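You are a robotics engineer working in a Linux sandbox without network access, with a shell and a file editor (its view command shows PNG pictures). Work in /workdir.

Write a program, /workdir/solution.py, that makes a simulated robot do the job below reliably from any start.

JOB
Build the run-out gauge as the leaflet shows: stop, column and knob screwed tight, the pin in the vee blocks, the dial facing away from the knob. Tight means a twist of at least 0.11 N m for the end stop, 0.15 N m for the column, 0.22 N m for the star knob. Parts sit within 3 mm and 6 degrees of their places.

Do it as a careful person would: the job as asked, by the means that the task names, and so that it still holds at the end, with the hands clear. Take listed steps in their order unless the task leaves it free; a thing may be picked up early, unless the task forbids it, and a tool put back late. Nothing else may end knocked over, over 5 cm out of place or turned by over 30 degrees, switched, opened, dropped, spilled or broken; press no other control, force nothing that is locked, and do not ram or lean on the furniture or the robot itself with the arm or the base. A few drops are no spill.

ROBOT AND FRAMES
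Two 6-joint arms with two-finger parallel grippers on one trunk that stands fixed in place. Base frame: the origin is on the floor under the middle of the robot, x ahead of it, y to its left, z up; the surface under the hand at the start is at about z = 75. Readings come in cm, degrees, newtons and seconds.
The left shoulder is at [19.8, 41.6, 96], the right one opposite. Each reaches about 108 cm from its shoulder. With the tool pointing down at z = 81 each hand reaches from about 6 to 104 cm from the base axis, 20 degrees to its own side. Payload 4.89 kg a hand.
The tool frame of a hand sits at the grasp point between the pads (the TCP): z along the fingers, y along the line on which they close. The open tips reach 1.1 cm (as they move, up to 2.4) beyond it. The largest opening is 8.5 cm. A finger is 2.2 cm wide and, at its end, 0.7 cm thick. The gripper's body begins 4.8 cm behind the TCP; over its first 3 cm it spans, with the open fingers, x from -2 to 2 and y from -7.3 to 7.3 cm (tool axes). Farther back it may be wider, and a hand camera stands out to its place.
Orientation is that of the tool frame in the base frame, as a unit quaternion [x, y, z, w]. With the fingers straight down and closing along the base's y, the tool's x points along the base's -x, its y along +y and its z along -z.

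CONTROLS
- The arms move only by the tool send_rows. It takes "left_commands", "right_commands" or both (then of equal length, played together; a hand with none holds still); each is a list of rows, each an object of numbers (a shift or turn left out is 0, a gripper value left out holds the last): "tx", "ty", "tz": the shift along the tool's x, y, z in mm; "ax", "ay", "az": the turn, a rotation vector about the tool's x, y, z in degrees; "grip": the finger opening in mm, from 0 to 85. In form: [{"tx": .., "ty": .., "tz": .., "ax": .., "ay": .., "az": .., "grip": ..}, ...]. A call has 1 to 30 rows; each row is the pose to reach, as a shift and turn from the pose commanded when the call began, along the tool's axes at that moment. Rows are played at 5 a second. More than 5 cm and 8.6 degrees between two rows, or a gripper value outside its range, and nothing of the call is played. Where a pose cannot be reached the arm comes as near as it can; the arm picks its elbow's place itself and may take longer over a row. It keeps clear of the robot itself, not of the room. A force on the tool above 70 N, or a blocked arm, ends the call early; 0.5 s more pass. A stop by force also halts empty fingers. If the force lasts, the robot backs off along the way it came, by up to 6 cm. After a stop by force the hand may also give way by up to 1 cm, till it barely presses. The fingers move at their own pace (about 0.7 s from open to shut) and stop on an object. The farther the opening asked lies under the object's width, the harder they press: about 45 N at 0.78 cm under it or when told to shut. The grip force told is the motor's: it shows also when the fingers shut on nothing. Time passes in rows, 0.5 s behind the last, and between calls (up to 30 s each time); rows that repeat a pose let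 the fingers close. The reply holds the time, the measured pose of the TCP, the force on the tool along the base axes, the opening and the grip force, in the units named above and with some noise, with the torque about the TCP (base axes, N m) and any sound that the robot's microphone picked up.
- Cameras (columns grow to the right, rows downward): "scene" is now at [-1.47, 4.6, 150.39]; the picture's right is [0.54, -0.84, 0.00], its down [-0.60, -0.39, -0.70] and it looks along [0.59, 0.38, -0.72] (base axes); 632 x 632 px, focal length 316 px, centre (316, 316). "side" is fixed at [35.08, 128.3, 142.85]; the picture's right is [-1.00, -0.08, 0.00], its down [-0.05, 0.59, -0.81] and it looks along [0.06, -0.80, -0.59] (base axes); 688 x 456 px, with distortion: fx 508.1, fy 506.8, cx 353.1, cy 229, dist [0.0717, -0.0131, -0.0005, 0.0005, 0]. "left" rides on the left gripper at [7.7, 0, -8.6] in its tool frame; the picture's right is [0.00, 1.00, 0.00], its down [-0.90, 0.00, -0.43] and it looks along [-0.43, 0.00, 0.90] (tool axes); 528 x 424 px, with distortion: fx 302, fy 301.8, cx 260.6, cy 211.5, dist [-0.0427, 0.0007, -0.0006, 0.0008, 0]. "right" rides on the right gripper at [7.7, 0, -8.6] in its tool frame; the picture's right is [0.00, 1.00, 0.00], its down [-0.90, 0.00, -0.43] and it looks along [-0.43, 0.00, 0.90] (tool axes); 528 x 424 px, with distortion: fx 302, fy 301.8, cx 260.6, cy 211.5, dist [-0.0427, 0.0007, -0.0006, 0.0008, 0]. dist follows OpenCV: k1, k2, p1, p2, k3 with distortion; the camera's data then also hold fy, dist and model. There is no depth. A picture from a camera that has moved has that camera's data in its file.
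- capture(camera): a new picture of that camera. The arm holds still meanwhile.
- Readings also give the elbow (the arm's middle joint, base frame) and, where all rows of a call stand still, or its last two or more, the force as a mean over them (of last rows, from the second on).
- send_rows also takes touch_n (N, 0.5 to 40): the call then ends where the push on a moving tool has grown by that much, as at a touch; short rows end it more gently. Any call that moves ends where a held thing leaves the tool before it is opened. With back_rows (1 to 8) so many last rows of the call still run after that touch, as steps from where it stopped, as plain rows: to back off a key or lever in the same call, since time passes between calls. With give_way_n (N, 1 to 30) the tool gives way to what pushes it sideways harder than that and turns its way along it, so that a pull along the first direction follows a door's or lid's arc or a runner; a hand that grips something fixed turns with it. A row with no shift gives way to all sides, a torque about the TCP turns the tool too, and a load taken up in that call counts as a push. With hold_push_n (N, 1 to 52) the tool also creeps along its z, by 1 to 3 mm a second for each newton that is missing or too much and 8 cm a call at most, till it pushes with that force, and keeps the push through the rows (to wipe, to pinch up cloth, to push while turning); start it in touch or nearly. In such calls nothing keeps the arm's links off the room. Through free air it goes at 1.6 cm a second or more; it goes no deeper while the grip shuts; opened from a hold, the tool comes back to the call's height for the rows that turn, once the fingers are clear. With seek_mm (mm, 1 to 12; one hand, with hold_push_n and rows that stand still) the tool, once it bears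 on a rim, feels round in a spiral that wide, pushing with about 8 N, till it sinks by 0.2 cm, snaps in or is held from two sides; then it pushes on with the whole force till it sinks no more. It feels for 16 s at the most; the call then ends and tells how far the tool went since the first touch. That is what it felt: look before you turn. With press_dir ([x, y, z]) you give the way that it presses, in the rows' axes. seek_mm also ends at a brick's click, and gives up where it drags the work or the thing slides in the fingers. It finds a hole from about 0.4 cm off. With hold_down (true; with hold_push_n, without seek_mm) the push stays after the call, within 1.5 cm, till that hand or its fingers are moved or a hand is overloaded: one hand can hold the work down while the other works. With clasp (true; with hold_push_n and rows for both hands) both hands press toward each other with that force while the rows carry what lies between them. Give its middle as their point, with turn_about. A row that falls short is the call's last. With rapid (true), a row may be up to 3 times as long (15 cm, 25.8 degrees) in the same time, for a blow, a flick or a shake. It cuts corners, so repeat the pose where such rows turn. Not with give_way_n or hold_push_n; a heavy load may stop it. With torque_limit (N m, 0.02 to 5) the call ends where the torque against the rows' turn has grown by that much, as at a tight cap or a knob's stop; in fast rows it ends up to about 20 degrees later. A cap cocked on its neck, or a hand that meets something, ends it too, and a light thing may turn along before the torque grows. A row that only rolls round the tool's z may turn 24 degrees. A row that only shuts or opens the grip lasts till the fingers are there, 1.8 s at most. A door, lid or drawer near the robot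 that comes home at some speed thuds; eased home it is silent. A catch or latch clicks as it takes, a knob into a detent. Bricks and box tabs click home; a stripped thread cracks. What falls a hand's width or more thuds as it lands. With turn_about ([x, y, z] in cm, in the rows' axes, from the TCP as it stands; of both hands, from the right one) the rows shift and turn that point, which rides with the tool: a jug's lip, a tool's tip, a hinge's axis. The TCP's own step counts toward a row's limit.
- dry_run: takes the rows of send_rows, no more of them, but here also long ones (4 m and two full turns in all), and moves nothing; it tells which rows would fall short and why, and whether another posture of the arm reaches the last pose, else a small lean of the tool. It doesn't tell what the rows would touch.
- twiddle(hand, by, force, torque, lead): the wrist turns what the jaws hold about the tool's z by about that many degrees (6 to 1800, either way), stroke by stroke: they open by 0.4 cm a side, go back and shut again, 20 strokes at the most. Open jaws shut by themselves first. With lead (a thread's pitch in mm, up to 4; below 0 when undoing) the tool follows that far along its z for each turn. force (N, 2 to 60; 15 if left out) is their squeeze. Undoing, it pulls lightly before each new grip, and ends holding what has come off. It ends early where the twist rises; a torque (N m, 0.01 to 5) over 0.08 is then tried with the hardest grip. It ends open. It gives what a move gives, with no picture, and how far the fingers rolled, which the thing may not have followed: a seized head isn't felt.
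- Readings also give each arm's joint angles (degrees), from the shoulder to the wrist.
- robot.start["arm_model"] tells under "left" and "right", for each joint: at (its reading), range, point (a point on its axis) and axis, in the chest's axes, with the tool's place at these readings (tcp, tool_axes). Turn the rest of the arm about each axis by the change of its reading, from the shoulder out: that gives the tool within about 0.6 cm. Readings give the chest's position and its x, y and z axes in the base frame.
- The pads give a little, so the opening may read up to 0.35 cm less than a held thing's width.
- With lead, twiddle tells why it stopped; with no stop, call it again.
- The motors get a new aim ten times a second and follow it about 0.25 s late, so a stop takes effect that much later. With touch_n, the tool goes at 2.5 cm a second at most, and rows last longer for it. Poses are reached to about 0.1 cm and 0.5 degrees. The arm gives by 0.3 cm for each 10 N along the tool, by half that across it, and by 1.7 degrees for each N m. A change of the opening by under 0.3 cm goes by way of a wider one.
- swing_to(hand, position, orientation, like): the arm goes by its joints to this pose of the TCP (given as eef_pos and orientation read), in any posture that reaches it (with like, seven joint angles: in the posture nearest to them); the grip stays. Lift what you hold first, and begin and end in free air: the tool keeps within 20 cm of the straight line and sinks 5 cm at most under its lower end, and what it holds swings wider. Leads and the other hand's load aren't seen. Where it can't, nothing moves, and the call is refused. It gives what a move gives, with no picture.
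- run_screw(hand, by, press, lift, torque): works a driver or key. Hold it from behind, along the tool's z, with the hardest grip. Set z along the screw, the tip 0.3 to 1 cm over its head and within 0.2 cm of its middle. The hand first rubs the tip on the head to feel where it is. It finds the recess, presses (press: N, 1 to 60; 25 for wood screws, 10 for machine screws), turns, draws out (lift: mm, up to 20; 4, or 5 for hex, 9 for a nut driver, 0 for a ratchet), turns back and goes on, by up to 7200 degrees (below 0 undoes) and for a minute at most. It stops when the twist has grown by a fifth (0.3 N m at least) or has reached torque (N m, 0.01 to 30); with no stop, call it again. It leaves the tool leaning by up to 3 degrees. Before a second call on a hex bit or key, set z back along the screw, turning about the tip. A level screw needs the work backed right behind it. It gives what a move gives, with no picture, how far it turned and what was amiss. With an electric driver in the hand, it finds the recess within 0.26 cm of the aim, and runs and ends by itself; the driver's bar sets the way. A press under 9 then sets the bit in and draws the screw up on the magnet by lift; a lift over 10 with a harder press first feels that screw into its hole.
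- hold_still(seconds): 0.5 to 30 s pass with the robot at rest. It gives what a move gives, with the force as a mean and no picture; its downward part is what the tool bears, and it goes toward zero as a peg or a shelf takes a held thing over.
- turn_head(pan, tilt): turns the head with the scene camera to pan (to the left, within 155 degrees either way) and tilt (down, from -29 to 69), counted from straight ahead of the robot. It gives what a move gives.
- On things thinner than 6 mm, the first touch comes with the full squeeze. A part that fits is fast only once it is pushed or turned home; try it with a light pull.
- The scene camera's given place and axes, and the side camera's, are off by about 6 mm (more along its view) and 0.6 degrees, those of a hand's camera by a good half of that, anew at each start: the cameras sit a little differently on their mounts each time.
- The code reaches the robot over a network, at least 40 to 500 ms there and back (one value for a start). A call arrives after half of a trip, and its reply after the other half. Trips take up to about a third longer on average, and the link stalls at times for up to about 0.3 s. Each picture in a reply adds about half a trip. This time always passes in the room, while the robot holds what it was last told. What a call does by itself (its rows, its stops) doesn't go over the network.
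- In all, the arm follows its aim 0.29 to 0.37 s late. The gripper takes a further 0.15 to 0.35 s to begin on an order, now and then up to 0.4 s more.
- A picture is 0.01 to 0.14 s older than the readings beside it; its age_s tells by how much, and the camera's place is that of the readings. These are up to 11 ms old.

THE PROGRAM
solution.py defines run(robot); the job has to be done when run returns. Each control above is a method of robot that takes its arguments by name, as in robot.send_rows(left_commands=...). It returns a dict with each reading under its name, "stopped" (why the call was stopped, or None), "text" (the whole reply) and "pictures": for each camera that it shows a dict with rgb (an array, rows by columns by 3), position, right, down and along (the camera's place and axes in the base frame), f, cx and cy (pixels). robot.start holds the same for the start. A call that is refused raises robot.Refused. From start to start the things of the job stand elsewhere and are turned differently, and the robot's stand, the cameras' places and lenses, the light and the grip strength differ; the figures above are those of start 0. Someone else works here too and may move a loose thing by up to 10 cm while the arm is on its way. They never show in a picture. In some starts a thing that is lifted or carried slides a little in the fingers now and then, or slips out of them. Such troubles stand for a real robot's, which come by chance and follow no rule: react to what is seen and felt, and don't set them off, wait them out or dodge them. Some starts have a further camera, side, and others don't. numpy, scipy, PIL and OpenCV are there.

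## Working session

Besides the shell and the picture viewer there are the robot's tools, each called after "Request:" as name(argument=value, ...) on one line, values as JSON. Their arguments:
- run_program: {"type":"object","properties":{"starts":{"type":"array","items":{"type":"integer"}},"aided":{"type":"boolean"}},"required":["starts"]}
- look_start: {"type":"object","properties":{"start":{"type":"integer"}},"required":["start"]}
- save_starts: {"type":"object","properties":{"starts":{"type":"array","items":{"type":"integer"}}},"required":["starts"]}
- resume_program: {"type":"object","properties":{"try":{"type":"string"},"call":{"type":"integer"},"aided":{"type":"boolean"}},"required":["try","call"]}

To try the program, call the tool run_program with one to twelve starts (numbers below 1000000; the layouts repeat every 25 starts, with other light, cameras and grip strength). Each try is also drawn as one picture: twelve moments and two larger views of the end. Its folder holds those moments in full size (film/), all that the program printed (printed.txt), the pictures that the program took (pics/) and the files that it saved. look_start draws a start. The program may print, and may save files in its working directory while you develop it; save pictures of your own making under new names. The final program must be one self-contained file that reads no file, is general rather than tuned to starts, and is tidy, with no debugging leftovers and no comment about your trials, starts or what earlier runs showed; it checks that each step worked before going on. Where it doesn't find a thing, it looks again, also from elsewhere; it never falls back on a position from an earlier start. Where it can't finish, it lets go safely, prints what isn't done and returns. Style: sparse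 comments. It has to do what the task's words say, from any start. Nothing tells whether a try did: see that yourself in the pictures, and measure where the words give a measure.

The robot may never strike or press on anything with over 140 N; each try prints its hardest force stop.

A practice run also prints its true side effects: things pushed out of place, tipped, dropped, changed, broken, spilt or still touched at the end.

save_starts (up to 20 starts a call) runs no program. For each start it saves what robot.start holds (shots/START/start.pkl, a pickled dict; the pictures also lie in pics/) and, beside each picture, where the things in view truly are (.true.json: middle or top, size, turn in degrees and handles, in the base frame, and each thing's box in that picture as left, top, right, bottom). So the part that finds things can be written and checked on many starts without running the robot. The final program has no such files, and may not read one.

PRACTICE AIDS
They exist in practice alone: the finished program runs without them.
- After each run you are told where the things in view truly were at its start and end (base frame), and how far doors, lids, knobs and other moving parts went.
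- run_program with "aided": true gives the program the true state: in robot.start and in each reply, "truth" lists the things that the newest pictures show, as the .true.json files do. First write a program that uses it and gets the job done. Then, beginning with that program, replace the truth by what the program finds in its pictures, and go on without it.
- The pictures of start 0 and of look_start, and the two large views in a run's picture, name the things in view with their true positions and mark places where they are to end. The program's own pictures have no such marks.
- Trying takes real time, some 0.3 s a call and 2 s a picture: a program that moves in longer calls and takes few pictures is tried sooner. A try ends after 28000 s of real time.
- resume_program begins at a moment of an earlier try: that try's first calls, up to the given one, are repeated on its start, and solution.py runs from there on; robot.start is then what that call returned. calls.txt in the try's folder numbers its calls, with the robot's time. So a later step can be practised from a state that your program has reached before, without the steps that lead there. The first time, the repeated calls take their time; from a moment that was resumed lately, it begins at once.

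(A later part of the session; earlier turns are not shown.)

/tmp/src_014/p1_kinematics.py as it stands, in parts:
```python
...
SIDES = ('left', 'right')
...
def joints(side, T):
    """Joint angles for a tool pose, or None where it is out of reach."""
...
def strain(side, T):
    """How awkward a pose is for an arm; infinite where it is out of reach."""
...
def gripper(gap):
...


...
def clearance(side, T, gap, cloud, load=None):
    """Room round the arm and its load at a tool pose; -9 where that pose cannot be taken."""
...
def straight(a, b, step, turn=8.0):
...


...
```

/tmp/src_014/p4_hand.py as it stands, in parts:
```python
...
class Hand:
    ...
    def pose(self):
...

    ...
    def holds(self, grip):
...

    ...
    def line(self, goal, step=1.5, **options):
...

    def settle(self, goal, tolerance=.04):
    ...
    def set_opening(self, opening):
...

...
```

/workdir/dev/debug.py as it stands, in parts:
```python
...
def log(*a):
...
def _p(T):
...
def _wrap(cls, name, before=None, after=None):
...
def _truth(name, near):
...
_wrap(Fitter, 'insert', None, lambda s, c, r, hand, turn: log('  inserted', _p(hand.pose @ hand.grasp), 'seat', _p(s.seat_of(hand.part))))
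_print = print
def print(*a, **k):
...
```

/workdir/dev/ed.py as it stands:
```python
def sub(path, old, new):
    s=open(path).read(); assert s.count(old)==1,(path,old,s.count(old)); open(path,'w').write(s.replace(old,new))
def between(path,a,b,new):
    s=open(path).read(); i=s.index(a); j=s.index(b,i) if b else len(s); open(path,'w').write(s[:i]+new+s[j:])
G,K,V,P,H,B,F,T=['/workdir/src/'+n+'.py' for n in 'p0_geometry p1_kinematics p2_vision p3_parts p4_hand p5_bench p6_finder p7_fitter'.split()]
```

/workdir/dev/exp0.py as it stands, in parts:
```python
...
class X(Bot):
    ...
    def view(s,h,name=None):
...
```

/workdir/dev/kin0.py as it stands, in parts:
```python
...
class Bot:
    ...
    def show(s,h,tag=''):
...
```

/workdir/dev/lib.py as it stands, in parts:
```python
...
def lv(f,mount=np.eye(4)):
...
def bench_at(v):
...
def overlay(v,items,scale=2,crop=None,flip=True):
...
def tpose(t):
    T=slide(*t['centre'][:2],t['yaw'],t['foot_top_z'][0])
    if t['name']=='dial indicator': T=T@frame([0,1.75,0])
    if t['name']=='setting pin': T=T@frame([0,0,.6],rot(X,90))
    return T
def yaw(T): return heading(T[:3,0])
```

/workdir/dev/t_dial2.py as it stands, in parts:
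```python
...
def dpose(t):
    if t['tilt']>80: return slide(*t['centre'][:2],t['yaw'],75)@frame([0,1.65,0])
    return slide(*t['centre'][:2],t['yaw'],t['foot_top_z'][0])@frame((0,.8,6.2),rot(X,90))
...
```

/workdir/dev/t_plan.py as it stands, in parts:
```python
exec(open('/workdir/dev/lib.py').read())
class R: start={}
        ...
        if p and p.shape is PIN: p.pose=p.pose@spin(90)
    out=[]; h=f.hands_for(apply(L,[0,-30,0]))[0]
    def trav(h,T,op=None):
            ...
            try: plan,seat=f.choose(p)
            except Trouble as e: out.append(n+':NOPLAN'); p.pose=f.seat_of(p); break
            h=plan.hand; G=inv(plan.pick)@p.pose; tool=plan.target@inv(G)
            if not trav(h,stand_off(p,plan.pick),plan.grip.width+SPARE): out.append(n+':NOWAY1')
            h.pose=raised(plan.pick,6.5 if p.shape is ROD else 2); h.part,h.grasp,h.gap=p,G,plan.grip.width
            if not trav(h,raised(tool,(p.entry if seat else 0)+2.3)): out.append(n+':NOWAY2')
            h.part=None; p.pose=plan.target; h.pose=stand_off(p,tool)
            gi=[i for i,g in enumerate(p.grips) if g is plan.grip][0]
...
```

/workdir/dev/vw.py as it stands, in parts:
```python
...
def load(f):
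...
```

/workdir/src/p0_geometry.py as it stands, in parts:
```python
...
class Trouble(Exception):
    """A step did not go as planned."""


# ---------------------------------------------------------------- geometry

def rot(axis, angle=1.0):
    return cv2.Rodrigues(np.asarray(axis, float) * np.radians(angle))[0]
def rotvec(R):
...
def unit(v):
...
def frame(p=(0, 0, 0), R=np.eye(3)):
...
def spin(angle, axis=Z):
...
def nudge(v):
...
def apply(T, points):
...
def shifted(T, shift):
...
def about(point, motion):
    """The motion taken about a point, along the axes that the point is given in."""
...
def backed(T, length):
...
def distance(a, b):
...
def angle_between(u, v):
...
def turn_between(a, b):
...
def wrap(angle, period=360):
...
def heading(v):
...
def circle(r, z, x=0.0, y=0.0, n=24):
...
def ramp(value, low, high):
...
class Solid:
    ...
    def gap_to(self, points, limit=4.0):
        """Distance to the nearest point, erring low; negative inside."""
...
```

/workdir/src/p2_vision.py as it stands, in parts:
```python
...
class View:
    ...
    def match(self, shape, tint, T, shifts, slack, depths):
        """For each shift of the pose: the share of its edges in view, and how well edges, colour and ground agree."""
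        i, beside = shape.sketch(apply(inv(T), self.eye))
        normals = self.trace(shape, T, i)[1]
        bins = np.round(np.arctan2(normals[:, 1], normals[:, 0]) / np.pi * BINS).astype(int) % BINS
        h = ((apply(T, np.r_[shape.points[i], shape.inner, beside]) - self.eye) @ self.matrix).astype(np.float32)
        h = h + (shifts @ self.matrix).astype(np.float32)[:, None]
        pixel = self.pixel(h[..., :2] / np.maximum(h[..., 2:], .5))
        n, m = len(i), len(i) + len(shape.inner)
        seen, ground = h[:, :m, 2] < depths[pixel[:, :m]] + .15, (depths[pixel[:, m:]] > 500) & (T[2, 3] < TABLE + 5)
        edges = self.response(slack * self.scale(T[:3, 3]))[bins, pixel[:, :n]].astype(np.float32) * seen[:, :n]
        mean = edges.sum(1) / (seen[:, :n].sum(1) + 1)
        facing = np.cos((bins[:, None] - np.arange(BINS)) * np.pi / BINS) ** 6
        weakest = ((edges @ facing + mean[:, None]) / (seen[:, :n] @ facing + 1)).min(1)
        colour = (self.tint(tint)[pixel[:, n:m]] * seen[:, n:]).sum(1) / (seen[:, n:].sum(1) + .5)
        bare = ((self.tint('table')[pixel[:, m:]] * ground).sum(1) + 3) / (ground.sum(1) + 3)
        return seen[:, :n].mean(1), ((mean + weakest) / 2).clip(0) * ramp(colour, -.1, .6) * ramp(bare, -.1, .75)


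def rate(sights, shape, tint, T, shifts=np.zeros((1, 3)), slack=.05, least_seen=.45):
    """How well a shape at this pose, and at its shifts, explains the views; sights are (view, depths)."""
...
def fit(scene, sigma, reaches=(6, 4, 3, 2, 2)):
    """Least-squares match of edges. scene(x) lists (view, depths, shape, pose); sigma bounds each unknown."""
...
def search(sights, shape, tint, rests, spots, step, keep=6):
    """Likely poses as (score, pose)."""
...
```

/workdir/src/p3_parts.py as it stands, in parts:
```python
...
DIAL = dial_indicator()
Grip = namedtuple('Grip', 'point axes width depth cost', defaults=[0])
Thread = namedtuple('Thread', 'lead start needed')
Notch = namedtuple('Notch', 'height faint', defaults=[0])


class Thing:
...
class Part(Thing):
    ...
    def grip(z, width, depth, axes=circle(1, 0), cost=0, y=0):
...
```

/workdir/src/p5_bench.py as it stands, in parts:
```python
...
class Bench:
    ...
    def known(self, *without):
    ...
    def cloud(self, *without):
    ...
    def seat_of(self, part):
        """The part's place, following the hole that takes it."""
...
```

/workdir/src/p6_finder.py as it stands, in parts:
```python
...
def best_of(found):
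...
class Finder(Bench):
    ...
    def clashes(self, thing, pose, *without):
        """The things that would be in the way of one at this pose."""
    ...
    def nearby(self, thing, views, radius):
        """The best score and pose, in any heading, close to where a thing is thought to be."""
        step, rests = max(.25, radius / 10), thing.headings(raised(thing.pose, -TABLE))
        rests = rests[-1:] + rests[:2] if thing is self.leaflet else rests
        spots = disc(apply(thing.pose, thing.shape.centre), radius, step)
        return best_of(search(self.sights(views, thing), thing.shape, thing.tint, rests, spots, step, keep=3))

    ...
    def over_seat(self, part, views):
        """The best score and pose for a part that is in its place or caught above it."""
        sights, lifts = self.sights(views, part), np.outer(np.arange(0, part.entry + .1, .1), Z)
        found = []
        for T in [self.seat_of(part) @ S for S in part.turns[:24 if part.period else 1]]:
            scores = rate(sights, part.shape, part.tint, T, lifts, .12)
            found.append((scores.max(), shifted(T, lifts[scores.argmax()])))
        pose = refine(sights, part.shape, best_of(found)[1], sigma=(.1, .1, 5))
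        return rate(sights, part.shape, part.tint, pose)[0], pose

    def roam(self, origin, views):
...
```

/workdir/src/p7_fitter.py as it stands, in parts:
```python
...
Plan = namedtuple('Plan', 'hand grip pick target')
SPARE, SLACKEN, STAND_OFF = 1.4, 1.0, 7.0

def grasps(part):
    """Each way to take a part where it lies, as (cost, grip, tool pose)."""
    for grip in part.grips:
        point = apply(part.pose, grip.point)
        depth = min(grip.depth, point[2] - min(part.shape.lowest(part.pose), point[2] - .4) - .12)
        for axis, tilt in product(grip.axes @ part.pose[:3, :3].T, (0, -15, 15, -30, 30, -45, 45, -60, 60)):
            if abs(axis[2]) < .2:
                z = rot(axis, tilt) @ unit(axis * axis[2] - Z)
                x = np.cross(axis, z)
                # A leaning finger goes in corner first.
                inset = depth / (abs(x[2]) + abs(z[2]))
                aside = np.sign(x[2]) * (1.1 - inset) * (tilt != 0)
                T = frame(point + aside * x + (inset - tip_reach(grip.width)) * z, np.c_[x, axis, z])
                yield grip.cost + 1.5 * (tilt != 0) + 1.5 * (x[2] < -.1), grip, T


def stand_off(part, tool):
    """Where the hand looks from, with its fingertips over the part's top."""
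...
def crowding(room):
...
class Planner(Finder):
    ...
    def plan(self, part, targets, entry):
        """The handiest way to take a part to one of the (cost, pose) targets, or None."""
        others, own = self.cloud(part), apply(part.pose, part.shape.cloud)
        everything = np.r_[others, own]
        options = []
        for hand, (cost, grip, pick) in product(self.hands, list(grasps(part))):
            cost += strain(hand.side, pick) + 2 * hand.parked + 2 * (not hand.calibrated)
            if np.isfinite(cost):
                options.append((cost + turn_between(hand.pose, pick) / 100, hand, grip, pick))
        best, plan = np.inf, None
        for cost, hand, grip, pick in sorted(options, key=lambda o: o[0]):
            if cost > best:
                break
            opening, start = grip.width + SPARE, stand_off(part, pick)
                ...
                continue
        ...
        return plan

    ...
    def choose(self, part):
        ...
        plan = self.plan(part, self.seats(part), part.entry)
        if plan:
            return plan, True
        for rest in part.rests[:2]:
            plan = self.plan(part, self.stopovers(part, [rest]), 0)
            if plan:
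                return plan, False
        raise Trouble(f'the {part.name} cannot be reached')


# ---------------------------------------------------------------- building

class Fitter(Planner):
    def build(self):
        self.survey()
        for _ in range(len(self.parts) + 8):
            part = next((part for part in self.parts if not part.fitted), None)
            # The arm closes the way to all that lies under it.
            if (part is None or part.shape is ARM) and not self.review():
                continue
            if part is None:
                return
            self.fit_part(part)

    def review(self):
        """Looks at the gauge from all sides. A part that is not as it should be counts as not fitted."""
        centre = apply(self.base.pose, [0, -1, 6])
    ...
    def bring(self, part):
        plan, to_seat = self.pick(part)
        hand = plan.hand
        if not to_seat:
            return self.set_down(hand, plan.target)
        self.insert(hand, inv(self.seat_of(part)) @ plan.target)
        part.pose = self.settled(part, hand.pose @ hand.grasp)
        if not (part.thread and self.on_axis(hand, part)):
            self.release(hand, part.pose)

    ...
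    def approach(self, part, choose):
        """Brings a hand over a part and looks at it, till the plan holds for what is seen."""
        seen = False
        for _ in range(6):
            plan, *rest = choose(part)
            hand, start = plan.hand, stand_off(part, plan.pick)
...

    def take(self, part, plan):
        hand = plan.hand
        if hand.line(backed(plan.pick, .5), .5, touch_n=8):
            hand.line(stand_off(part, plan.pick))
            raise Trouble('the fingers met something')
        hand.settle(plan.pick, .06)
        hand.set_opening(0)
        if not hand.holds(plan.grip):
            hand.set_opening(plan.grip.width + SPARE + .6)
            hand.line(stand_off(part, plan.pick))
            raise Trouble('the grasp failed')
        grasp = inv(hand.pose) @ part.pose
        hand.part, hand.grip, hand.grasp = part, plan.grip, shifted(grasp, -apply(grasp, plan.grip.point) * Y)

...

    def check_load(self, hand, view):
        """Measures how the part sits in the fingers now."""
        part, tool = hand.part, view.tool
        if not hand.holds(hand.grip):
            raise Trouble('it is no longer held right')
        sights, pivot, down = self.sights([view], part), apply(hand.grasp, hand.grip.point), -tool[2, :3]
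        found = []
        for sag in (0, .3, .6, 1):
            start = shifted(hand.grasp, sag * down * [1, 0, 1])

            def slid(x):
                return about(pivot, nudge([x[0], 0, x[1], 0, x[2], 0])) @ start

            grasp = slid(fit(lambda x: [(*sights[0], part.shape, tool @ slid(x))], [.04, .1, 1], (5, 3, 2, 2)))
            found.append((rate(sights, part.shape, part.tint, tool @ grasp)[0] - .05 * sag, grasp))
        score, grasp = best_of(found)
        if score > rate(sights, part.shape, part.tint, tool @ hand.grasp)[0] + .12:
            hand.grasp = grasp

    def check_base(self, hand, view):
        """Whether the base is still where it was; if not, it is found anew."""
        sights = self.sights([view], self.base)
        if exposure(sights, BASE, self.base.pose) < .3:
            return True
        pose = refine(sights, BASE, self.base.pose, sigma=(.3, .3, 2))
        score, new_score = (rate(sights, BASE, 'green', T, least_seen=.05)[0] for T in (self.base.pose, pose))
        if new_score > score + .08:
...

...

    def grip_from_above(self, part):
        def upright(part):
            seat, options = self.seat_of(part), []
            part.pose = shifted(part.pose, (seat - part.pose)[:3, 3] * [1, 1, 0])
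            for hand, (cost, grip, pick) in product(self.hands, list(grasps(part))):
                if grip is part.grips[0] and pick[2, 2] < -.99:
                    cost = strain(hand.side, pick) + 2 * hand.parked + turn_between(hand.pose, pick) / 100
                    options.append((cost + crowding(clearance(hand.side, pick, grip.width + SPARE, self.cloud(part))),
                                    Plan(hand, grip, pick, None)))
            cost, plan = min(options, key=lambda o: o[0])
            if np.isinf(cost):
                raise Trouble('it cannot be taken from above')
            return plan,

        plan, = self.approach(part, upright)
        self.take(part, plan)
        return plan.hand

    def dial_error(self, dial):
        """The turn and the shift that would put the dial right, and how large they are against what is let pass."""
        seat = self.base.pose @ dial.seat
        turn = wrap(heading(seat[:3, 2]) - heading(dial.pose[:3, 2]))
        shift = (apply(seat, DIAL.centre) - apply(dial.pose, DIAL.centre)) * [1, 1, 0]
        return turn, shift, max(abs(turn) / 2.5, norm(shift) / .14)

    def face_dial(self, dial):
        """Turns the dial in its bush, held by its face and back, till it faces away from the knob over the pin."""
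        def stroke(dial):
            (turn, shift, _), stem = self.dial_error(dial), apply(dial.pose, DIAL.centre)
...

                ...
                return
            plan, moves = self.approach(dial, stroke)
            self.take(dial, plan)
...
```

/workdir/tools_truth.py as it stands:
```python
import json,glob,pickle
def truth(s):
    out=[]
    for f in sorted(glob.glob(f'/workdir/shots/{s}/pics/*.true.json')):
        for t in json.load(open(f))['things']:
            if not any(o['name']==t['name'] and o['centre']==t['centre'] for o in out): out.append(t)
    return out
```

```bash
cd /workdir && cat > /tmp/e4.py <<'EOF'
exec(open('/workdir/dev/ed.py').read())
sub(V,"        return seen[:, :n].mean(1), ((mean + weakest) / 2).clip(0) * ramp(colour, -.1, .6) * ramp(bare, -.1, .75)",
"        share = seen[:, :n].mean(1)\n        return share, ((mean + weakest) / 2).clip(0) * ramp(colour, -.1, .6) * ramp(bare, -.1, .75) * ramp(share, -1.5, .9)")
sub(F,"        return best_of(search(self.sights(views, thing), thing.shape, thing.tint, rests, spots, step, keep=3))",
"""        found = search(self.sights(views, thing), thing.shape, thing.tint, rests, spots, step, keep=4)
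        return best_of(f for f in found if self.base not in self.clashes(thing, f[1]) or self.base in self.clashes(thing, thing.pose))""")
sub(F,"        return rate(sights, part.shape, part.tint, pose)[0], pose\n","        return .8 * rate(sights, part.shape, part.tint, pose)[0], pose\n")
between(T,"    def check_load(self","    def check_base",'''    def check_load(self, hand, view):
        """Measures how the part sits in the fingers now: it may have sagged, and the round dial may have rolled."""
        part, tool = hand.part, view.tool
        if not hand.holds(hand.grip):
            raise Trouble('it is no longer held right')
        sights, point, down = self.sights([view], part), hand.grip.point, -tool[2, :3]
        rolls = part.shape is DIAL and hand.grip is not part.grips[2]

        def score(grasp):
            return rate(sights, part.shape, part.tint, tool @ grasp)[0]

        def fitted(start):
            def slid(x):
                return about(apply(start, point), nudge([x[0], 0, x[1], 0, x[2], 0])) @ start @ about(point, spin(x[3] * rolls))

            return slid(fit(lambda x: [(*sights[0], part.shape, tool @ slid(x))], [.04, .1, 1, 3], (5, 3, 2, 2)))

        grasp = hand.grasp
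        if rolls:
            grasp = fitted(max((grasp @ about(point, spin(a)) for a in range(0, 360, 2)), key=score))
        found = [fitted(shifted(grasp, sag * down * [1, 0, 1])) for sag in (0, .3, .6, 1)]
        grasp = max(found, key=lambda G: score(G) - .05 * distance(G, grasp))
        if score(grasp) > score(hand.grasp) + (.04 if rolls else .12):
            hand.grasp = grasp

''')
EOF
python3 /tmp/e4.py; python3 dev/t_y.py; cat > dev/t_z.py <<'EOF'
exec(open('/workdir/dev/t_dial2.py').read().split("if __name__")[0])
for s,n,gi in ((0,72,1),(1,58,0),(2,113,0),(3,69,0),(4,75,0),(4,83,0),(6,68,0),(6,71,0)):
    v=lv(f'runs/014_start{s}/v{n:03d}.pkl'); f=bench_at(v); p=f.part('dial indicator')
    class FH:
        part=p; grip=p.grips[gi]; grasp=inv(v.tool)@p.pose; holds=lambda s,g:True
    h=FH(); f.hands=[h]; G=h.grasp; sg=f.sights([v],p); t0=time.time(); f.check_load(h,v)
    t=[t for t in v.truth if 'dial' in t['name']][0]
    print(s,n,'%.2f -> %.2f'%tuple(rate(sg,DIAL,'steel',v.tool@g)[0] for g in (G,h.grasp)),rotvec(G[:3,:3].T@h.grasp[:3,:3]),(inv(G)@h.grasp)[:3,3],'true tilt',t['tilt'],'d',apply(v.tool@G,[0,-1.65,.8])-t['centre'],apply(v.tool@h.grasp,[0,-1.65,.8])-t['centre'],'%.1fs'%(time.time()-t0))
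EOF
python3 dev/t_z.py
```

```text
4 (74,) sweep 0.43 [-0.11 -0.03  0.  ] 0.0 2.8s nearby 0.43 [-0.11 -0.03  0.  ] 0.0
4 (82,) sweep 0.48 [-0.05 -0.05  0.  ] 0.5 2.9s nearby 0.48 [-0.05 -0.05  0.  ] 0.5
4 (80, 81) sweep 0.51 [-0.05  0.01  0.  ] 0.2 5.2s nearby 0.51 [-0.05  0.01  0.  ] 0.3
4 (79,) sweep 0.40 [-0.07  0.04  1.6 ] 180.0 2.5s nearby 0.35 [-0.1   0.05  0.  ] 5.9
2 (112,) sweep 0.44 [-0.04  0.05  0.  ] 1.4 2.5s nearby 0.43 [-0.04 -0.01  0.  ] 0.1
0 (70,) sweep 0.45 [ 0.11 -0.06  0.  ] 0.4 2.6s nearby 0.44 [ 0.11 -0.06  0.  ] 0.1
1 (57,) sweep 0.49 [ 0.03 -0.07  0.  ] 0.2 3.1s nearby 0.49 [ 0.03 -0.07  0.  ] 0.2
3 (68,) sweep 0.47 [0.04 0.07 0.  ] 0.4 2.3s nearby 0.47 [0.05 0.07 0.  ] 0.4
6 (67,) sweep 0.54 [0.03 0.12 0.  ] 1.7 2.5s nearby 0.54 [0.03 0.11 0.  ] 1.8
5 (25, 26) sweep 0.42 [-0.03  0.04  0.  ] 2.5 5.2s nearby 0.42 [-0.03  0.04  0.  ] 2.5
0 72 0.36 -> 0.49 [0.13 0.03 3.24] [ 0.01 -0.02  0.01] true tilt 3 d [-0.14  0.05  0.08] [-0.04  0.03  0.06] 0.7s
1 58 0.53 -> 0.61 [-0.38 -0.   -0.32] [-0.   -0.37 -0.09] true tilt 0 d [-0.03  0.04  0.  ] [-0.03 -0.04 -0.36] 0.8s
2 113 0.33 -> 0.59 [ 0.28  0.   -0.35] [0.   0.12 0.15] true tilt 0 d [ 0.02  0.03 -0.03] [-0.01 -0.1   0.09] 0.5s
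3 69 0.48 -> 0.61 [ 0.13 -0.    0.67] [ 0.   -0.01  0.05] true tilt 0 d [-0.02 -0.02  0.06] [-0.07  0.01  0.04] 0.5s
4 75 0.11 -> 0.45 [  -0.07   -0.73 -168.76] [-0.    0.08  0.12] true tilt 170 d [ 0.22  0.16 -3.34] [ 0.01 -0.11  0.01] 0.6s
4 83 0.18 -> 0.31 [   0.02    0.04 -133.16] [ 0.   -0.03  0.01] true tilt 134 d [-1.16 -0.26 -2.75] [ 0.04 -0.06 -0.01] 0.7s
6 68 0.51 -> 0.51 [0. 0. 0.] [-0.  0.  0.] true tilt 0 d [ 0.06 -0.    0.01] [ 0.06 -0.    0.01] 0.6s
6 71 0.45 -> 0.58 [ 0.76 -0.01  0.42] [-0.   -0.18 -0.11] true tilt 1 d [-0.09  0.18  0.26] [-0.01  0.07  0.07] 0.7s
```

```bash
cd /workdir && cat > /tmp/e5.py <<'EOF'
exec(open('/workdir/dev/ed.py').read())
between(T,"        rolls = part.shape is DIAL and","    def check_base",'''
        def score(grasp):
            return rate(sights, part.shape, part.tint, tool @ grasp)[0]

        def fitted(start):
            def slid(x):
                return about(apply(start, point), nudge([x[0], 0, x[1], 0, x[2], 0])) @ start

            return slid(fit(lambda x: [(*sights[0], part.shape, tool @ slid(x))], [.04, .1, 1], (5, 3, 2, 2)))

        def adopt(grasps, gain):
            best = max(grasps, key=lambda G: score(G) - .05 * distance(G, hand.grasp))
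            if score(best) > score(hand.grasp) + gain:
                hand.grasp = best

        if part.shape is DIAL and hand.grip.width > 4:
            adopt([hand.grasp @ about(point, spin(a)) for a in range(360)], .03)
        adopt([fitted(shifted(hand.grasp, sag * down * [1, 0, 1])) for sag in (0, .3, .6, 1)], .12)

''')
s=open('/workdir/dev/t_plan.py').read()
s=s.replace("    out=[]; h=","    f.patch=Delaunay([t.pose[:2,3] for t in f.known()]); out=[]; h=")
open('/workdir/dev/t_plan.py','w').write(s)
s=open('/workdir/dev/lib.py').read().replace("frame([0,1.75,0])","frame([0,1.65,0])"); open('/workdir/dev/lib.py','w').write(s)
EOF
python3 /tmp/e5.py; python3 dev/t_z.py; ls shots/8/pics runs/011_start8 | head -20; (python3 dev/t_plan.py $(seq 0 12) > /tmp/p1.txt 2>&1 & python3 dev/t_plan.py $(seq 13 24) > /tmp/p2.txt 2>&1; wait; cat /tmp/p1.txt /tmp/p2.txt | cut -c1-250)
```

```text
0 72 0.36 -> 0.47 [-0. -0.  3.] [ 0. -0.  0.] true tilt 3 d [-0.14  0.05  0.08] [-0.05  0.04  0.09] 0.8s
1 58 0.53 -> 0.53 [0. 0. 0.] [-0.  0.  0.] true tilt 0 d [-0.03  0.04  0.  ] [-0.03  0.04  0.  ] 1.1s
2 113 0.33 -> 0.57 [-0.14 -0.    0.  ] [0.   0.11 0.15] true tilt 0 d [ 0.02  0.03 -0.03] [-0.01 -0.12  0.09] 0.8s
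3 69 0.48 -> 0.61 [ 0.12 -0.   -0.  ] [0.   0.01 0.05] true tilt 0 d [-0.02 -0.02  0.06] [-0.05  0.02  0.07] 0.8s
4 75 0.11 -> 0.46 [  -0.02   -0.24 -169.  ] [-0.    0.09  0.1 ] true tilt 170 d [ 0.22  0.16 -3.34] [ 0.01 -0.1   0.01] 0.8s
4 83 0.18 -> 0.32 [  -0.    0. -135.] [ 0. -0.  0.] true tilt 134 d [-1.16 -0.26 -2.75] [ 0.01 -0.07  0.06] 0.9s
6 68 0.51 -> 0.51 [0. 0. 0.] [-0.  0.  0.] true tilt 0 d [ 0.06 -0.    0.01] [ 0.06 -0.    0.01] 0.8s
6 71 0.45 -> 0.45 [0. 0. 0.] [0. 0. 0.] true tilt 1 d [-0.09  0.18  0.26] [-0.09  0.18  0.26] 1.0s
runs/011_start8:
calleft0.pkl
calleft1.pkl
calleft2.pkl
calleft3.pkl
calleft4.pkl
calleft5.pkl
calleft6.pkl
calleft7.pkl
calls.txt
film
film.png
mountleft.pkl
pics
printed.txt
scene.pkl
solution.py
survey0.pkl
survey1.pkl
survey2.pkl
0 column:l g0 15>15 | vee:l g0 15>15 | vee:l g0 15>15 | thick:l g0 15>15 | dial:l g1 30>61 turn75 21s
1 stop:l g0 15>15 | vee:l g0 15>15 | vee:l g1 0>0 | dial:l g0 45>45 turn75 25s
2 vee:l g1 0>0 | dial:l g0 30>60 turn90 15s
3 stop:l g0 30>30 | vee:l g1 0>0 | pin:r g0 30>30 | arm:r RELAY g3 30>30 | dial:r g0 45>45 turn90 39s
4 no leaflet
5 no leaflet
6 column:l g0 15>15 | vee:l g0 15>15 | vee:l g1 0>0 | pin:l g0 15>15 | dial:l g0 30>60 turn0 14s
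7 vee:l g0 15>15 | vee:l g1 0>0 | pin:l g0 15>15 | knob:l g0 15>15 | bush:l g0 15>15 | dial:r g0 45>45 turn90 28s
8 vee:l g0 15>15 | vee:l g1 0>0 | dial:NOPLAN 23s
9 stop:l g0 15>15 | vee:l g0 15>15 | vee:l g1 0>0 | arm:l g0 30>30 | dial:l g0 45>45 turn75 17s
10 no leaflet
11 vee:r g0 15>15 | vee:l g1 0>0 | arm:r g0 30>30 | dial:r RELAY g0 0>0 | dial:r g0 30>60 turn75 33s
12 no leaflet
13 column:r g0 30>30 | vee:r g0 15>15 | vee:l g1 0>0 | arm:l g4 0>0 | dial:r g0 30>60 turn14 21s
14 no leaflet
15 vee:l g0 15>15 | vee:l g1 0>0 | knob:l g0 15>15 | dial:r g0 45>45 turn90 23s
16 no leaflet
17 vee:l g0 15>15 | vee:l g1 0>0 | arm:l g4 0>0 | dial:l g0 45>45 turn0 22s
18 column:l g0 30>30 | vee:r g0 15>15 | vee:l g1 0>0 | dial:r RELAY g0 0>0 | dial:r g0 30>60 turn29 26s
19 vee:r g0 15>15 | vee:l g1 0>0 | thin:r g0 15>15 | dial:r g0 45>45 turn60 29s
20 stop:l g0 15>15 | vee:l g0 15>15 | vee:l g1 0>0 | pin:l g0 15>15 | arm:l g0 30>30 | dial:r g0 45>45 turn75 23s
21 no leaflet
22 no leaflet
23 vee:l g0 15>15 | vee:l g1 0>0 | dial:l g0 45>45 turn75 19s
24 column:l g0 15>15 | vee:l RELAY g0 0>0 | vee:r g0 15>15 | vee:l RELAY g0 30>30 | vee:r g1 0>0 | pin:r g0 15>15 | arm:r g1 0>0 | dial:r g1 45>52 turn75 33s
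```

```bash
cd /workdir && cat > dev/t_y.py <<'EOF'
exec(open('/workdir/dev/lib.py').read())
TL=pickle.load(open('runs/011_start8/truth.pkl','rb'))
L=[tpose(t) for t in TL if t['name']=='leaflet'][0]; print('leaflet',L[:3,3],yaw(L))
for t in TL: print(t['name'],apply(inv(L),t['centre']),wrap(t['yaw']-yaw(L)))
ims=[overlay(lv(x),[],1) for x in sorted(glob.glob('runs/011_start8/survey*.pkl'))[:6]]
cv2.imwrite('pics/show.png',np.vstack([np.hstack(ims[:3]),np.hstack(ims[3:6])])[...,::-1])
EOF
python3 dev/t_y.py
```

```text
leaflet [76.3 37.7 75. ] -88.0
gauge base [ -8.69 -22.51   1.8 ] -179.0
vee block [-32.9  -22.37   2.1 ] 97.0
vee block [-33.14 -31.96   2.1 ] 103.0
setting pin [-22.41 -34.14   0.6 ] 104.0
guide rod [ 22.15 -24.79   4.6 ] 0.0
thick spacer [ -0.32 -35.01   0.7 ] -58.0
thin spacer [-11.25 -35.73   0.5 ] 177.0
gauge arm [-44.06 -18.27   0.6 ] -4.0
washer [ 26.95 -24.86   5.4 ] 0.0
stem bush [ 35.6  -32.16   1.  ] 173.0
dial indicator [19.54 -4.88  1.1 ] 32.0
end stop [-21.86 -18.65   2.1 ] -76.0
column [-23.18 -13.3    4.1 ] -58.0
star knob [ 11.95 -18.93   1.3 ] 83.0
parts holder [ 27.65 -24.78   2.6 ] 0.0
outer plate [-60.2  -13.21   2.  ] 88.0
gauge base [ -8.69 -22.51   1.8 ] -179.0
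vee block [-32.9  -22.37   2.1 ] 97.0
vee block [-33.14 -31.96   2.1 ] 103.0
setting pin [-22.41 -34.14   0.6 ] 104.0
guide rod [ 22.15 -24.79   4.6 ] 0.0
thick spacer [ -0.32 -35.01   0.7 ] -58.0
thin spacer [-11.25 -35.73   0.5 ] 177.0
gauge arm [-44.06 -18.27   0.6 ] -4.0
washer [ 26.95 -24.86   5.4 ] 0.0
stem bush [ 35.6  -32.16   1.  ] 173.0
dial indicator [19.54 -4.88  1.1 ] 32.0
end stop [-21.86 -18.65   2.1 ] -76.0
column [-23.18 -13.3    4.1 ] -58.0
star knob [ 11.95 -18.93   1.3 ] 83.0
gauge base [ -8.69 -22.51   1.8 ] -179.0
vee block [-32.9  -22.37   2.1 ] 97.0
vee block [-33.14 -31.96   2.1 ] 103.0
setting pin [-22.41 -34.14   0.6 ] 104.0
guide rod [ 22.15 -24.79   4.6 ] 0.0
thick spacer [ -0.32 -35.01   0.7 ] -58.0
thin spacer [-11.25 -35.73   0.5 ] 177.0
gauge arm [-44.06 -18.27   0.6 ] -4.0
washer [ 26.95 -24.86   5.4 ] 0.0
stem bush [ 35.6  -32.16   1.  ] 173.0
dial indicator [19.54 -4.88  1.1 ] 32.0
end stop [-21.86 -18.65   2.1 ] -76.0
column [-23.18 -13.3    4.1 ] -58.0
star knob [ 11.95 -18.93   1.3 ] 83.0
gauge base [ -8.69 -22.51   1.8 ] -179.0
vee block [-32.9  -22.37   2.1 ] 97.0
vee block [-33.14 -31.96   2.1 ] 103.0
setting pin [-22.41 -34.14   0.6 ] 104.0
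guide rod [ 22.15 -24.79   4.6 ] 0.0
thick spacer [ -0.32 -35.01   0.7 ] -58.0
thin spacer [-11.25 -35.73   0.5 ] 177.0
gauge arm [-44.06 -18.27   0.6 ] -4.0
washer [ 26.95 -24.86   5.4 ] 0.0
stem bush [ 35.6  -32.16   1.  ] 173.0
dial indicator [19.54 -4.88  1.1 ] 32.0
end stop [-21.86 -18.65   2.1 ] -76.0
column [-23.18 -13.3    4.1 ] -58.0
star knob [ 11.95 -18.93   1.3 ] 83.0
parts holder [ 27.65 -24.78   2.6 ] 0.0
gauge base [ -8.69 -22.51   1.8 ] -179.0
vee block [-32.9  -22.37   2.1 ] 97.0
vee block [-33.14 -31.96   2.1 ] 103.0
setting pin [-22.41 -34.14   0.6 ] 104.0
guide rod [ 22.15 -24.79   4.6 ] 0.0
thick spacer [ -0.32 -35.01   0.7 ] -58.0
thin spacer [-11.25 -35.73   0.5 ] 177.0
gauge arm [-44.06 -18.27   0.6 ] -4.0
washer [ 26.95 -24.86   5.4 ] 0.0
stem bush [ 35.6  -32.16   1.  ] 173.0
dial indicator [19.54 -4.88  1.1 ] 32.0
end stop [-21.86 -18.65   2.1 ] -76.0
column [-23.18 -13.3    4.1 ] -58.0
star knob [ 11.95 -18.93   1.3 ] 83.0
parts holder [ 27.65 -24.78   2.6 ] 0.0
gauge base [ -8.69 -22.51   1.8 ] -179.0
vee block [-32.9  -22.37   2.1 ] 97.0
vee block [-33.14 -31.96   2.1 ] 103.0
setting pin [-22.41 -34.14   0.6 ] 104.0
guide rod [ 22.15 -24.79   4.6 ] 0.0
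thick spacer [ -0.32 -35.01   0.7 ] -58.0
thin spacer [-11.25 -35.73   0.5 ] 177.0
gauge arm [-44.06 -18.27   0.6 ] -4.0
washer [ 26.95 -24.86   5.4 ] 0.0
stem bush [ 35.6  -32.16   1.  ] 173.0
dial indicator [19.54 -4.88  1.1 ] 32.0
end stop [-21.86 -18.65   2.1 ] -76.0
column [-23.18 -13.3    4.1 ] -58.0
star knob [ 11.95 -18.93   1.3 ] 83.0
parts holder [ 27.65 -24.78   2.6 ] 0.0
leaflet [ 0.  -0.  13.3] 0.0
gauge base [ -8.69 -22.51   1.8 ] -179.0
vee block [-32.9  -22.37   2.1 ] 97.0
vee block [-33.14 -31.96   2.1 ] 103.0
setting pin [-22.41 -34.14   0.6 ] 104.0
guide rod [ 22.15 -24.79   4.6 ] 0.0
thick spacer [ -0.32 -35.01   0.7 ] -58.0
thin spacer [-11.25 -35.73   0.5 ] 177.0
gauge arm [-44.06 -18.27   0.6 ] -4.0
washer [ 26.95 -24.86   5.4 ] 0.0
stem bush [ 35.6  -32.16   1.  ] 173.0
dial indicator [19.54 -4.88  1.1 ] 32.0
end stop [-21.86 -18.65   2.1 ] -76.0
column [-23.18 -13.3    4.1 ] -58.0
star knob [ 11.95 -18.93   1.3 ] 83.0
leaflet [ 0.  -0.  13.3] 0.0
parts holder [ 27.65 -24.78   2.6 ] 0.0
gauge base [ -8.69 -22.51   1.8 ] -179.0
vee block [-32.9  -22.37   2.1 ] 97.0
vee block [-33.14 -31.96   2.1 ] 103.0
setting pin [-22.41 -34.14   0.6 ] 104.0
guide rod [ 22.15 -24.79   4.6 ] 0.0
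thick spacer [ -0.32 -35.01   0.7 ] -58.0
thin spacer [-11.25 -35.73   0.5 ] 177.0
gauge arm [-44.06 -18.27   0.6 ] -4.0
washer [ 26.95 -24.86   5.4 ] 0.0
stem bush [ 35.6  -32.16   1.  ] 173.0
dial indicator [19.54 -4.88  1.1 ] 32.0
end stop [-21.86 -18.65   2.1 ] -76.0
column [-23.18 -13.3    4.1 ] -58.0
star knob [ 11.95 -18.93   1.3 ] 83.0
outer plate [-60.2  -13.21   2.  ] 88.0
leaflet [ 0.  -0.  13.3] 0.0
```

View /workdir/pics/show.png

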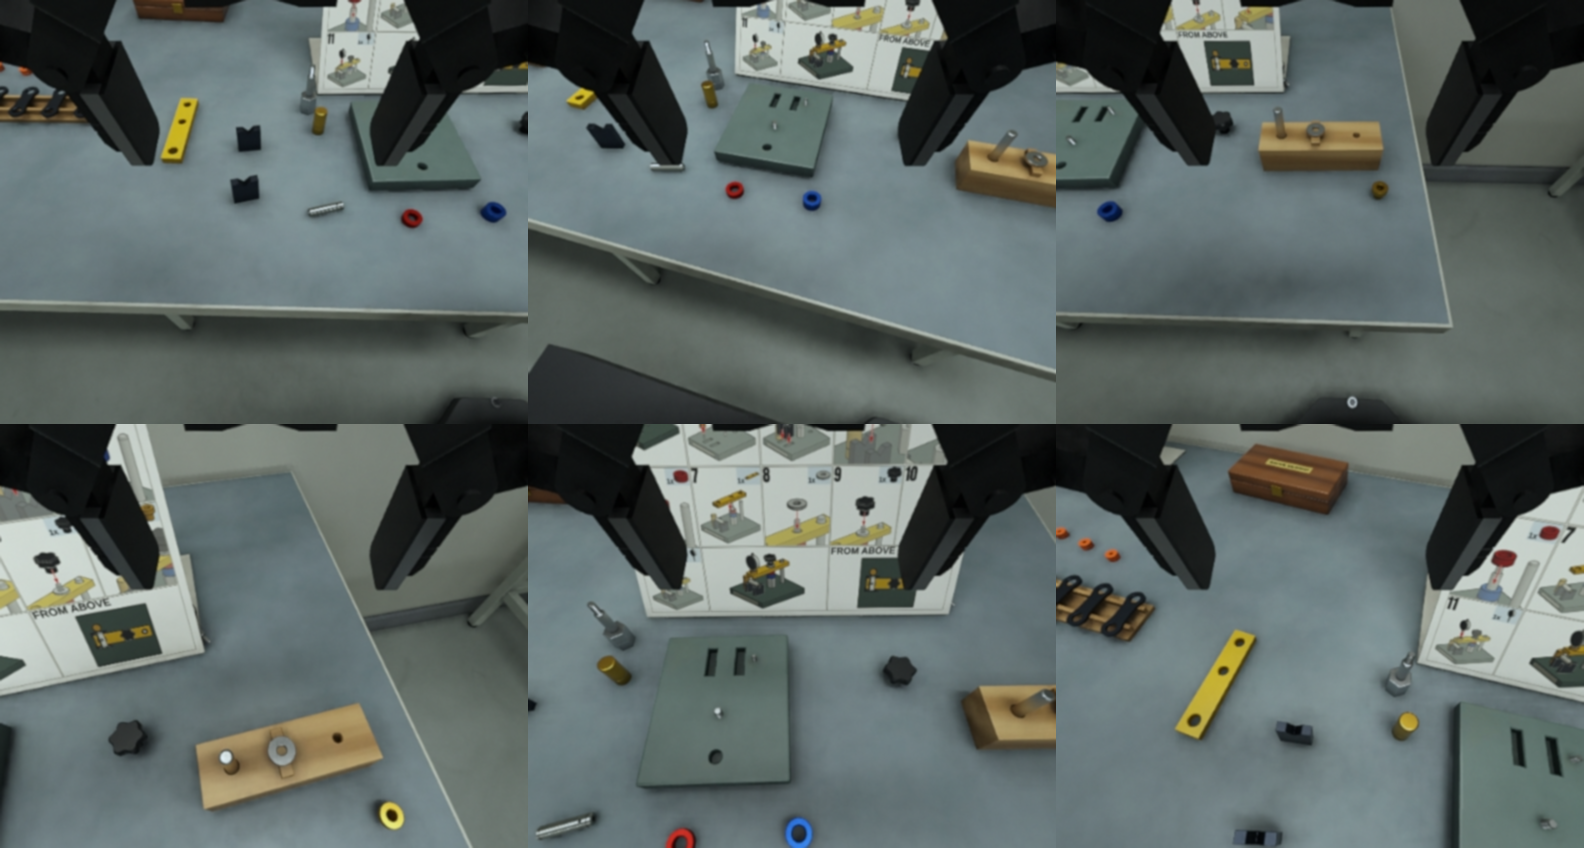

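```bash
cd /workdir && cat > dev/t_y.py <<'EOF'
exec(open('/workdir/dev/lib.py').read())
TL=pickle.load(open('runs/011_start8/truth.pkl','rb'))
class R: start={}
f=Fitter(R); L=f.leaflet.pose=[tpose(t) for t in TL if t['name']=='leaflet'][0]
d=f.part('dial indicator'); d.pose=[tpose(t) for t in TL if 'dial' in t['name']][0]
f.holder.pose=[tpose(t) for t in TL if 'holder' in t['name']][0]
d.grips=[Grip(np.array([0,0,.8]),circle(1,0,n=72),4.4,dp) for dp in (.65,.3)]+[Grip(np.array([0,y,.8]),np.array([X,-X]),w,dp) for y,w,dp in ((-3.4,.84,.6),(-4.2,.84,.6),(-5.6,.4,.5))]
oth=f.cloud(d); own=apply(d.pose,DIAL.cloud); out=[]
for c,g,T in grasps(d):
    for side in SIDES:
        if not np.isfinite(strain(side,T)): continue
        for sp in (1.4,.6):
            r=min(clearance(side,P,g.width+sp,oth) for P in straight(backed(T,7),T,1))
            o=min(gripper(g.width+s).gap_to(apply(inv(T),own[norm(apply(inv(d.pose),own)[:,:2],axis=1)>2.25] if g.width>4 and s==0 else own)) for s in (sp,0) if g.width>4 or s)
            if o>-.05: out.append((round(r,2),round(o,2),side,sp,g.point[1],g.depth,round(heading(inv(d.pose)[:3,:3]@T[:3,1])),round(angle_between(T[:3,2],-Z)),round(strain(side,T),1)))
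for o in sorted(out,reverse=True)[:16]: print(*o)
EOF
python3 dev/t_y.py
```

```text
0.25 -0.03 right 0.6 0.0 0.3 65 60 6.7
0.08 -0.03 right 1.4 0.0 0.3 65 60 6.7
0.02 0.06 right 0.6 0.0 0.3 60 60 6.6
-0.08 0.06 right 1.4 0.0 0.3 60 60 6.6
-0.2 0.13 right 0.6 0.0 0.3 55 60 6.6
-0.2 0.13 left 0.6 0.0 0.3 55 60 6.1
-0.28 0.71 right 1.4 0.0 0.3 -175 45 3.3
-0.28 0.71 left 1.4 0.0 0.3 5 45 4.1
-0.28 0.71 left 1.4 0.0 0.3 -175 45 3.6
-0.28 0.2 right 0.6 -4.2 0.6 180 15 0.4
-0.28 0.2 left 0.6 -4.2 0.6 180 15 0.7
-0.29 0.53 left 1.4 -4.2 0.6 0 45 4.1
-0.29 0.13 right 1.4 0.0 0.3 55 60 6.6
-0.29 0.13 left 1.4 0.0 0.3 55 60 6.1
-0.33 0.71 right 1.4 0.0 0.3 25 45 5.0
-0.33 0.71 right 1.4 0.0 0.3 -155 45 3.4
```

```bash
cd /workdir && cat > /tmp/e6.py <<'EOF'
exec(open('/workdir/dev/ed.py').read())
sub(P,"Notch = namedtuple('Notch', 'height faint', defaults=[0])\n","Notch = namedtuple('Notch', 'height faint', defaults=[0])\nPLUNGER = Grip(np.array([0, -5.9, .8]), np.array([axis for axis in circle(1, 0) if abs(axis[0]) > .45]), .4, .5)\n")
sub(T,'''def grasps(part):
    """Each way to take a part where it lies, as (cost, grip, tool pose)."""
    for grip in part.grips:''','''def grasps(part, grips):
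    """Each way to take a part where it lies, as (cost, grip, tool pose)."""
    for grip in grips:''')
sub(T,"product(self.hands, list(grasps(part))):\n            cost += strain(hand.side, pick) + 2 * hand.parked + 2 *","product(self.hands, list(grasps(part, part.grips))):\n            cost += strain(hand.side, pick) + 2 * hand.parked + 2 *")
sub(T,'''            if plan:
                return plan, False
        raise Trouble(f'the {part.name} cannot be reached')
''','''            if plan:
                return plan, False
        raise OutOfReach('it cannot be reached')

    def plan_stroke(self, part, grip, strokes):
        """The handiest plan for moving a part without lifting it. strokes(pick) lists (cost, motions) for a grasp."""
        others, own, options = self.cloud(part), apply(part.pose, part.shape.cloud), []
        opening = grip.width + SPARE
        for hand, (cost, _, pick) in product(self.hands, list(grasps(part, [grip]))):
            if np.isinf(strain(hand.side, pick)) or gripper(opening).gap_to(apply(inv(pick), own)) < .1:
                continue
            cost += 2 * hand.parked + turn_between(hand.pose, pick) / 100
            for extra, moves in strokes(pick):
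                poses = [move @ pick for move in moves]
                extra += max(strain(hand.side, T) for T in poses)
                if np.isfinite(extra) and (abs(np.diff([joints(hand.side, T)[5] for T in poses])) < 90).all():
                    poses += [stand_off(part, pick), backed(pick, 2.5), stand_off(part, poses[-1])]
                    extra += crowding(min(clearance(hand.side, T, opening, others) for T in poses))
                    options.append((cost + extra, Plan(hand, grip, pick, moves[-1] @ part.pose), moves))
        for cost, plan, moves in sorted(options, key=lambda o: o[0]):
            start = stand_off(part, plan.pick)
            if np.isfinite(cost) and (distance(plan.hand.pose, start) < 2 or self.way(plan.hand, start, opening)):
                return plan, moves
        raise Trouble('there is no room to work on it')
''')
sub(G,'''    """A step did not go as planned."""
''','''    """A step did not go as planned."""


class OutOfReach(Trouble):
    """A part cannot be taken as it lies."""
''')
between(T,"    def grip_from_above(self, part):","    def dial_error",'''    def grip_from_above(self, part):
        def upright(part):
            part.pose = shifted(part.pose, (self.seat_of(part) - part.pose)[:3, 3] * [1, 1, 0])
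            return self.plan_stroke(part, part.grips[0], lambda pick: [(0, [np.eye(4)])] if pick[2, 2] < -.99 else [])

        plan = self.approach(part, upright)[0]
        self.take(part, plan)
        return plan.hand

    def ease_out(self, dial):
        """Pinches the plunger of a dial that lies hemmed in, and drags it into the open."""
        def pulls(pick):
            way = pick[:3, 2] * [-1, -1, 0]
            return [(0, [frame(k * unit(way)) for k in range(9)])] if norm(way) > .2 else []

        plan, moves = self.approach(dial, lambda dial: self.plan_stroke(dial, PLUNGER, pulls))
        hand = plan.hand
        self.reach(dial, plan)
        hand.set_opening(0)
        hand.line(moves[-1] @ hand.pose, .4, touch_n=10)
        hand.set_opening(PLUNGER.width + SPARE + 1)
        hand.line(stand_off(dial, hand.pose))
        dial.last_seen = plan.target[:3, 3]

''')
between(T,"        def stroke(dial):","        for _ in range(6):\n            if self.dial_error",'''        def strokes(_):
            (turn, shift, _), stem = self.dial_error(dial), apply(dial.pose, DIAL.centre)
            return [(2 / share, [shifted(about(stem, spin(k * turn)), k * shift) for k in np.linspace(0, share, 9)])
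                    for share in (1, .5, .25)]

''')
sub(T,"plan, moves = self.approach(dial, stroke)","plan, moves = self.approach(dial, lambda dial: self.plan_stroke(dial, dial.grips[2], strokes))")
sub(T,'''    def take(self, part, plan):
        hand = plan.hand
''','''    def reach(self, part, plan):
        hand = plan.hand
''')
sub(T,'''        hand.settle(plan.pick, .06)
        hand.set_opening(0)
''','''        hand.settle(plan.pick, .06)

    def take(self, part, plan):
        hand = plan.hand
        self.reach(part, plan)
        hand.set_opening(0)
''')
sub(T,'''        plan, to_seat = self.pick(part)
        hand = plan.hand
''','''        try:
            plan, to_seat = self.pick(part)
        except OutOfReach:
            if part.shape is not DIAL:
                raise
            return self.ease_out(part)
        hand = plan.hand
''')
s=open('/workdir/dev/debug.py').read()
s=s.replace("_print = print",'''def _conf(s, c, r, part, views, *a):
    log('  confirm', part.name, [v.n for v in views], 'score %.2f' % (rate(s.sights(views, part), part.shape, part.tint, part.pose if r is None else r, least_seen=.15)[0]), _p(part.pose), '->', _p(r), _truth(part.name, apply(part.pose if r is None else r, part.shape.centre)))
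_wrap(Finder, 'confirm', None, _conf)
_wrap(Planner, 'plan_stroke', None, lambda s, c, r, part, *a: log('  stroke', r[0].hand.side, 'tilt %.0f' % angle_between(r[0].pick[:3, 2], -Z), _p(r[0].pick), '->', _p(r[0].target)))
_wrap(Fitter, 'review', lambda s: log('==== REVIEW'), lambda s, c, r: log('  review', r, s.dial_error(s.parts[-1]) if s.parts[-1].pose is not None else ''))
_print = print''')
open('/workdir/dev/debug.py','w').write(s)
s=open('/workdir/dev/t_plan.py').read()
s=s.replace("except Trouble as e: out.append(n+':NOPLAN'); p.pose=f.seat_of(p); break","""except Trouble as e:
                out.append(n+':NOPLAN')
                if p.shape is DIAL and k==0:
                    pl,mv=f.plan_stroke(p,PLUNGER,lambda pick:[(0,[frame(k*unit(pick[:3,2]*[-1,-1,0])) for k in range(9)])] if pick[2,2]>-.97 else [])
                    out.append('pull %s %d %s room %.2f'%(pl.hand.side,tilt(pl.pick),apply(inv(L),pl.target[:3,3]),clearance(pl.hand.side,pl.pick,1.8,f.cloud(p)))); p.pose=pl.target; p.pose[2,3]=75; continue
                p.pose=f.seat_of(p); break""")
open('/workdir/dev/t_plan.py','w').write(s)
EOF
python3 /tmp/e6.py; python3 dev/t_plan.py 8
```

```text
8 vee:l g0 15>15 | vee:l g1 0>0 | dial:NOPLAN | pull left 45 [25.73 -7.24  0.3 ] room 0.05 | dial:l RELAY g0 15>15 | dial:l g0 45>45 turn135 43s
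```

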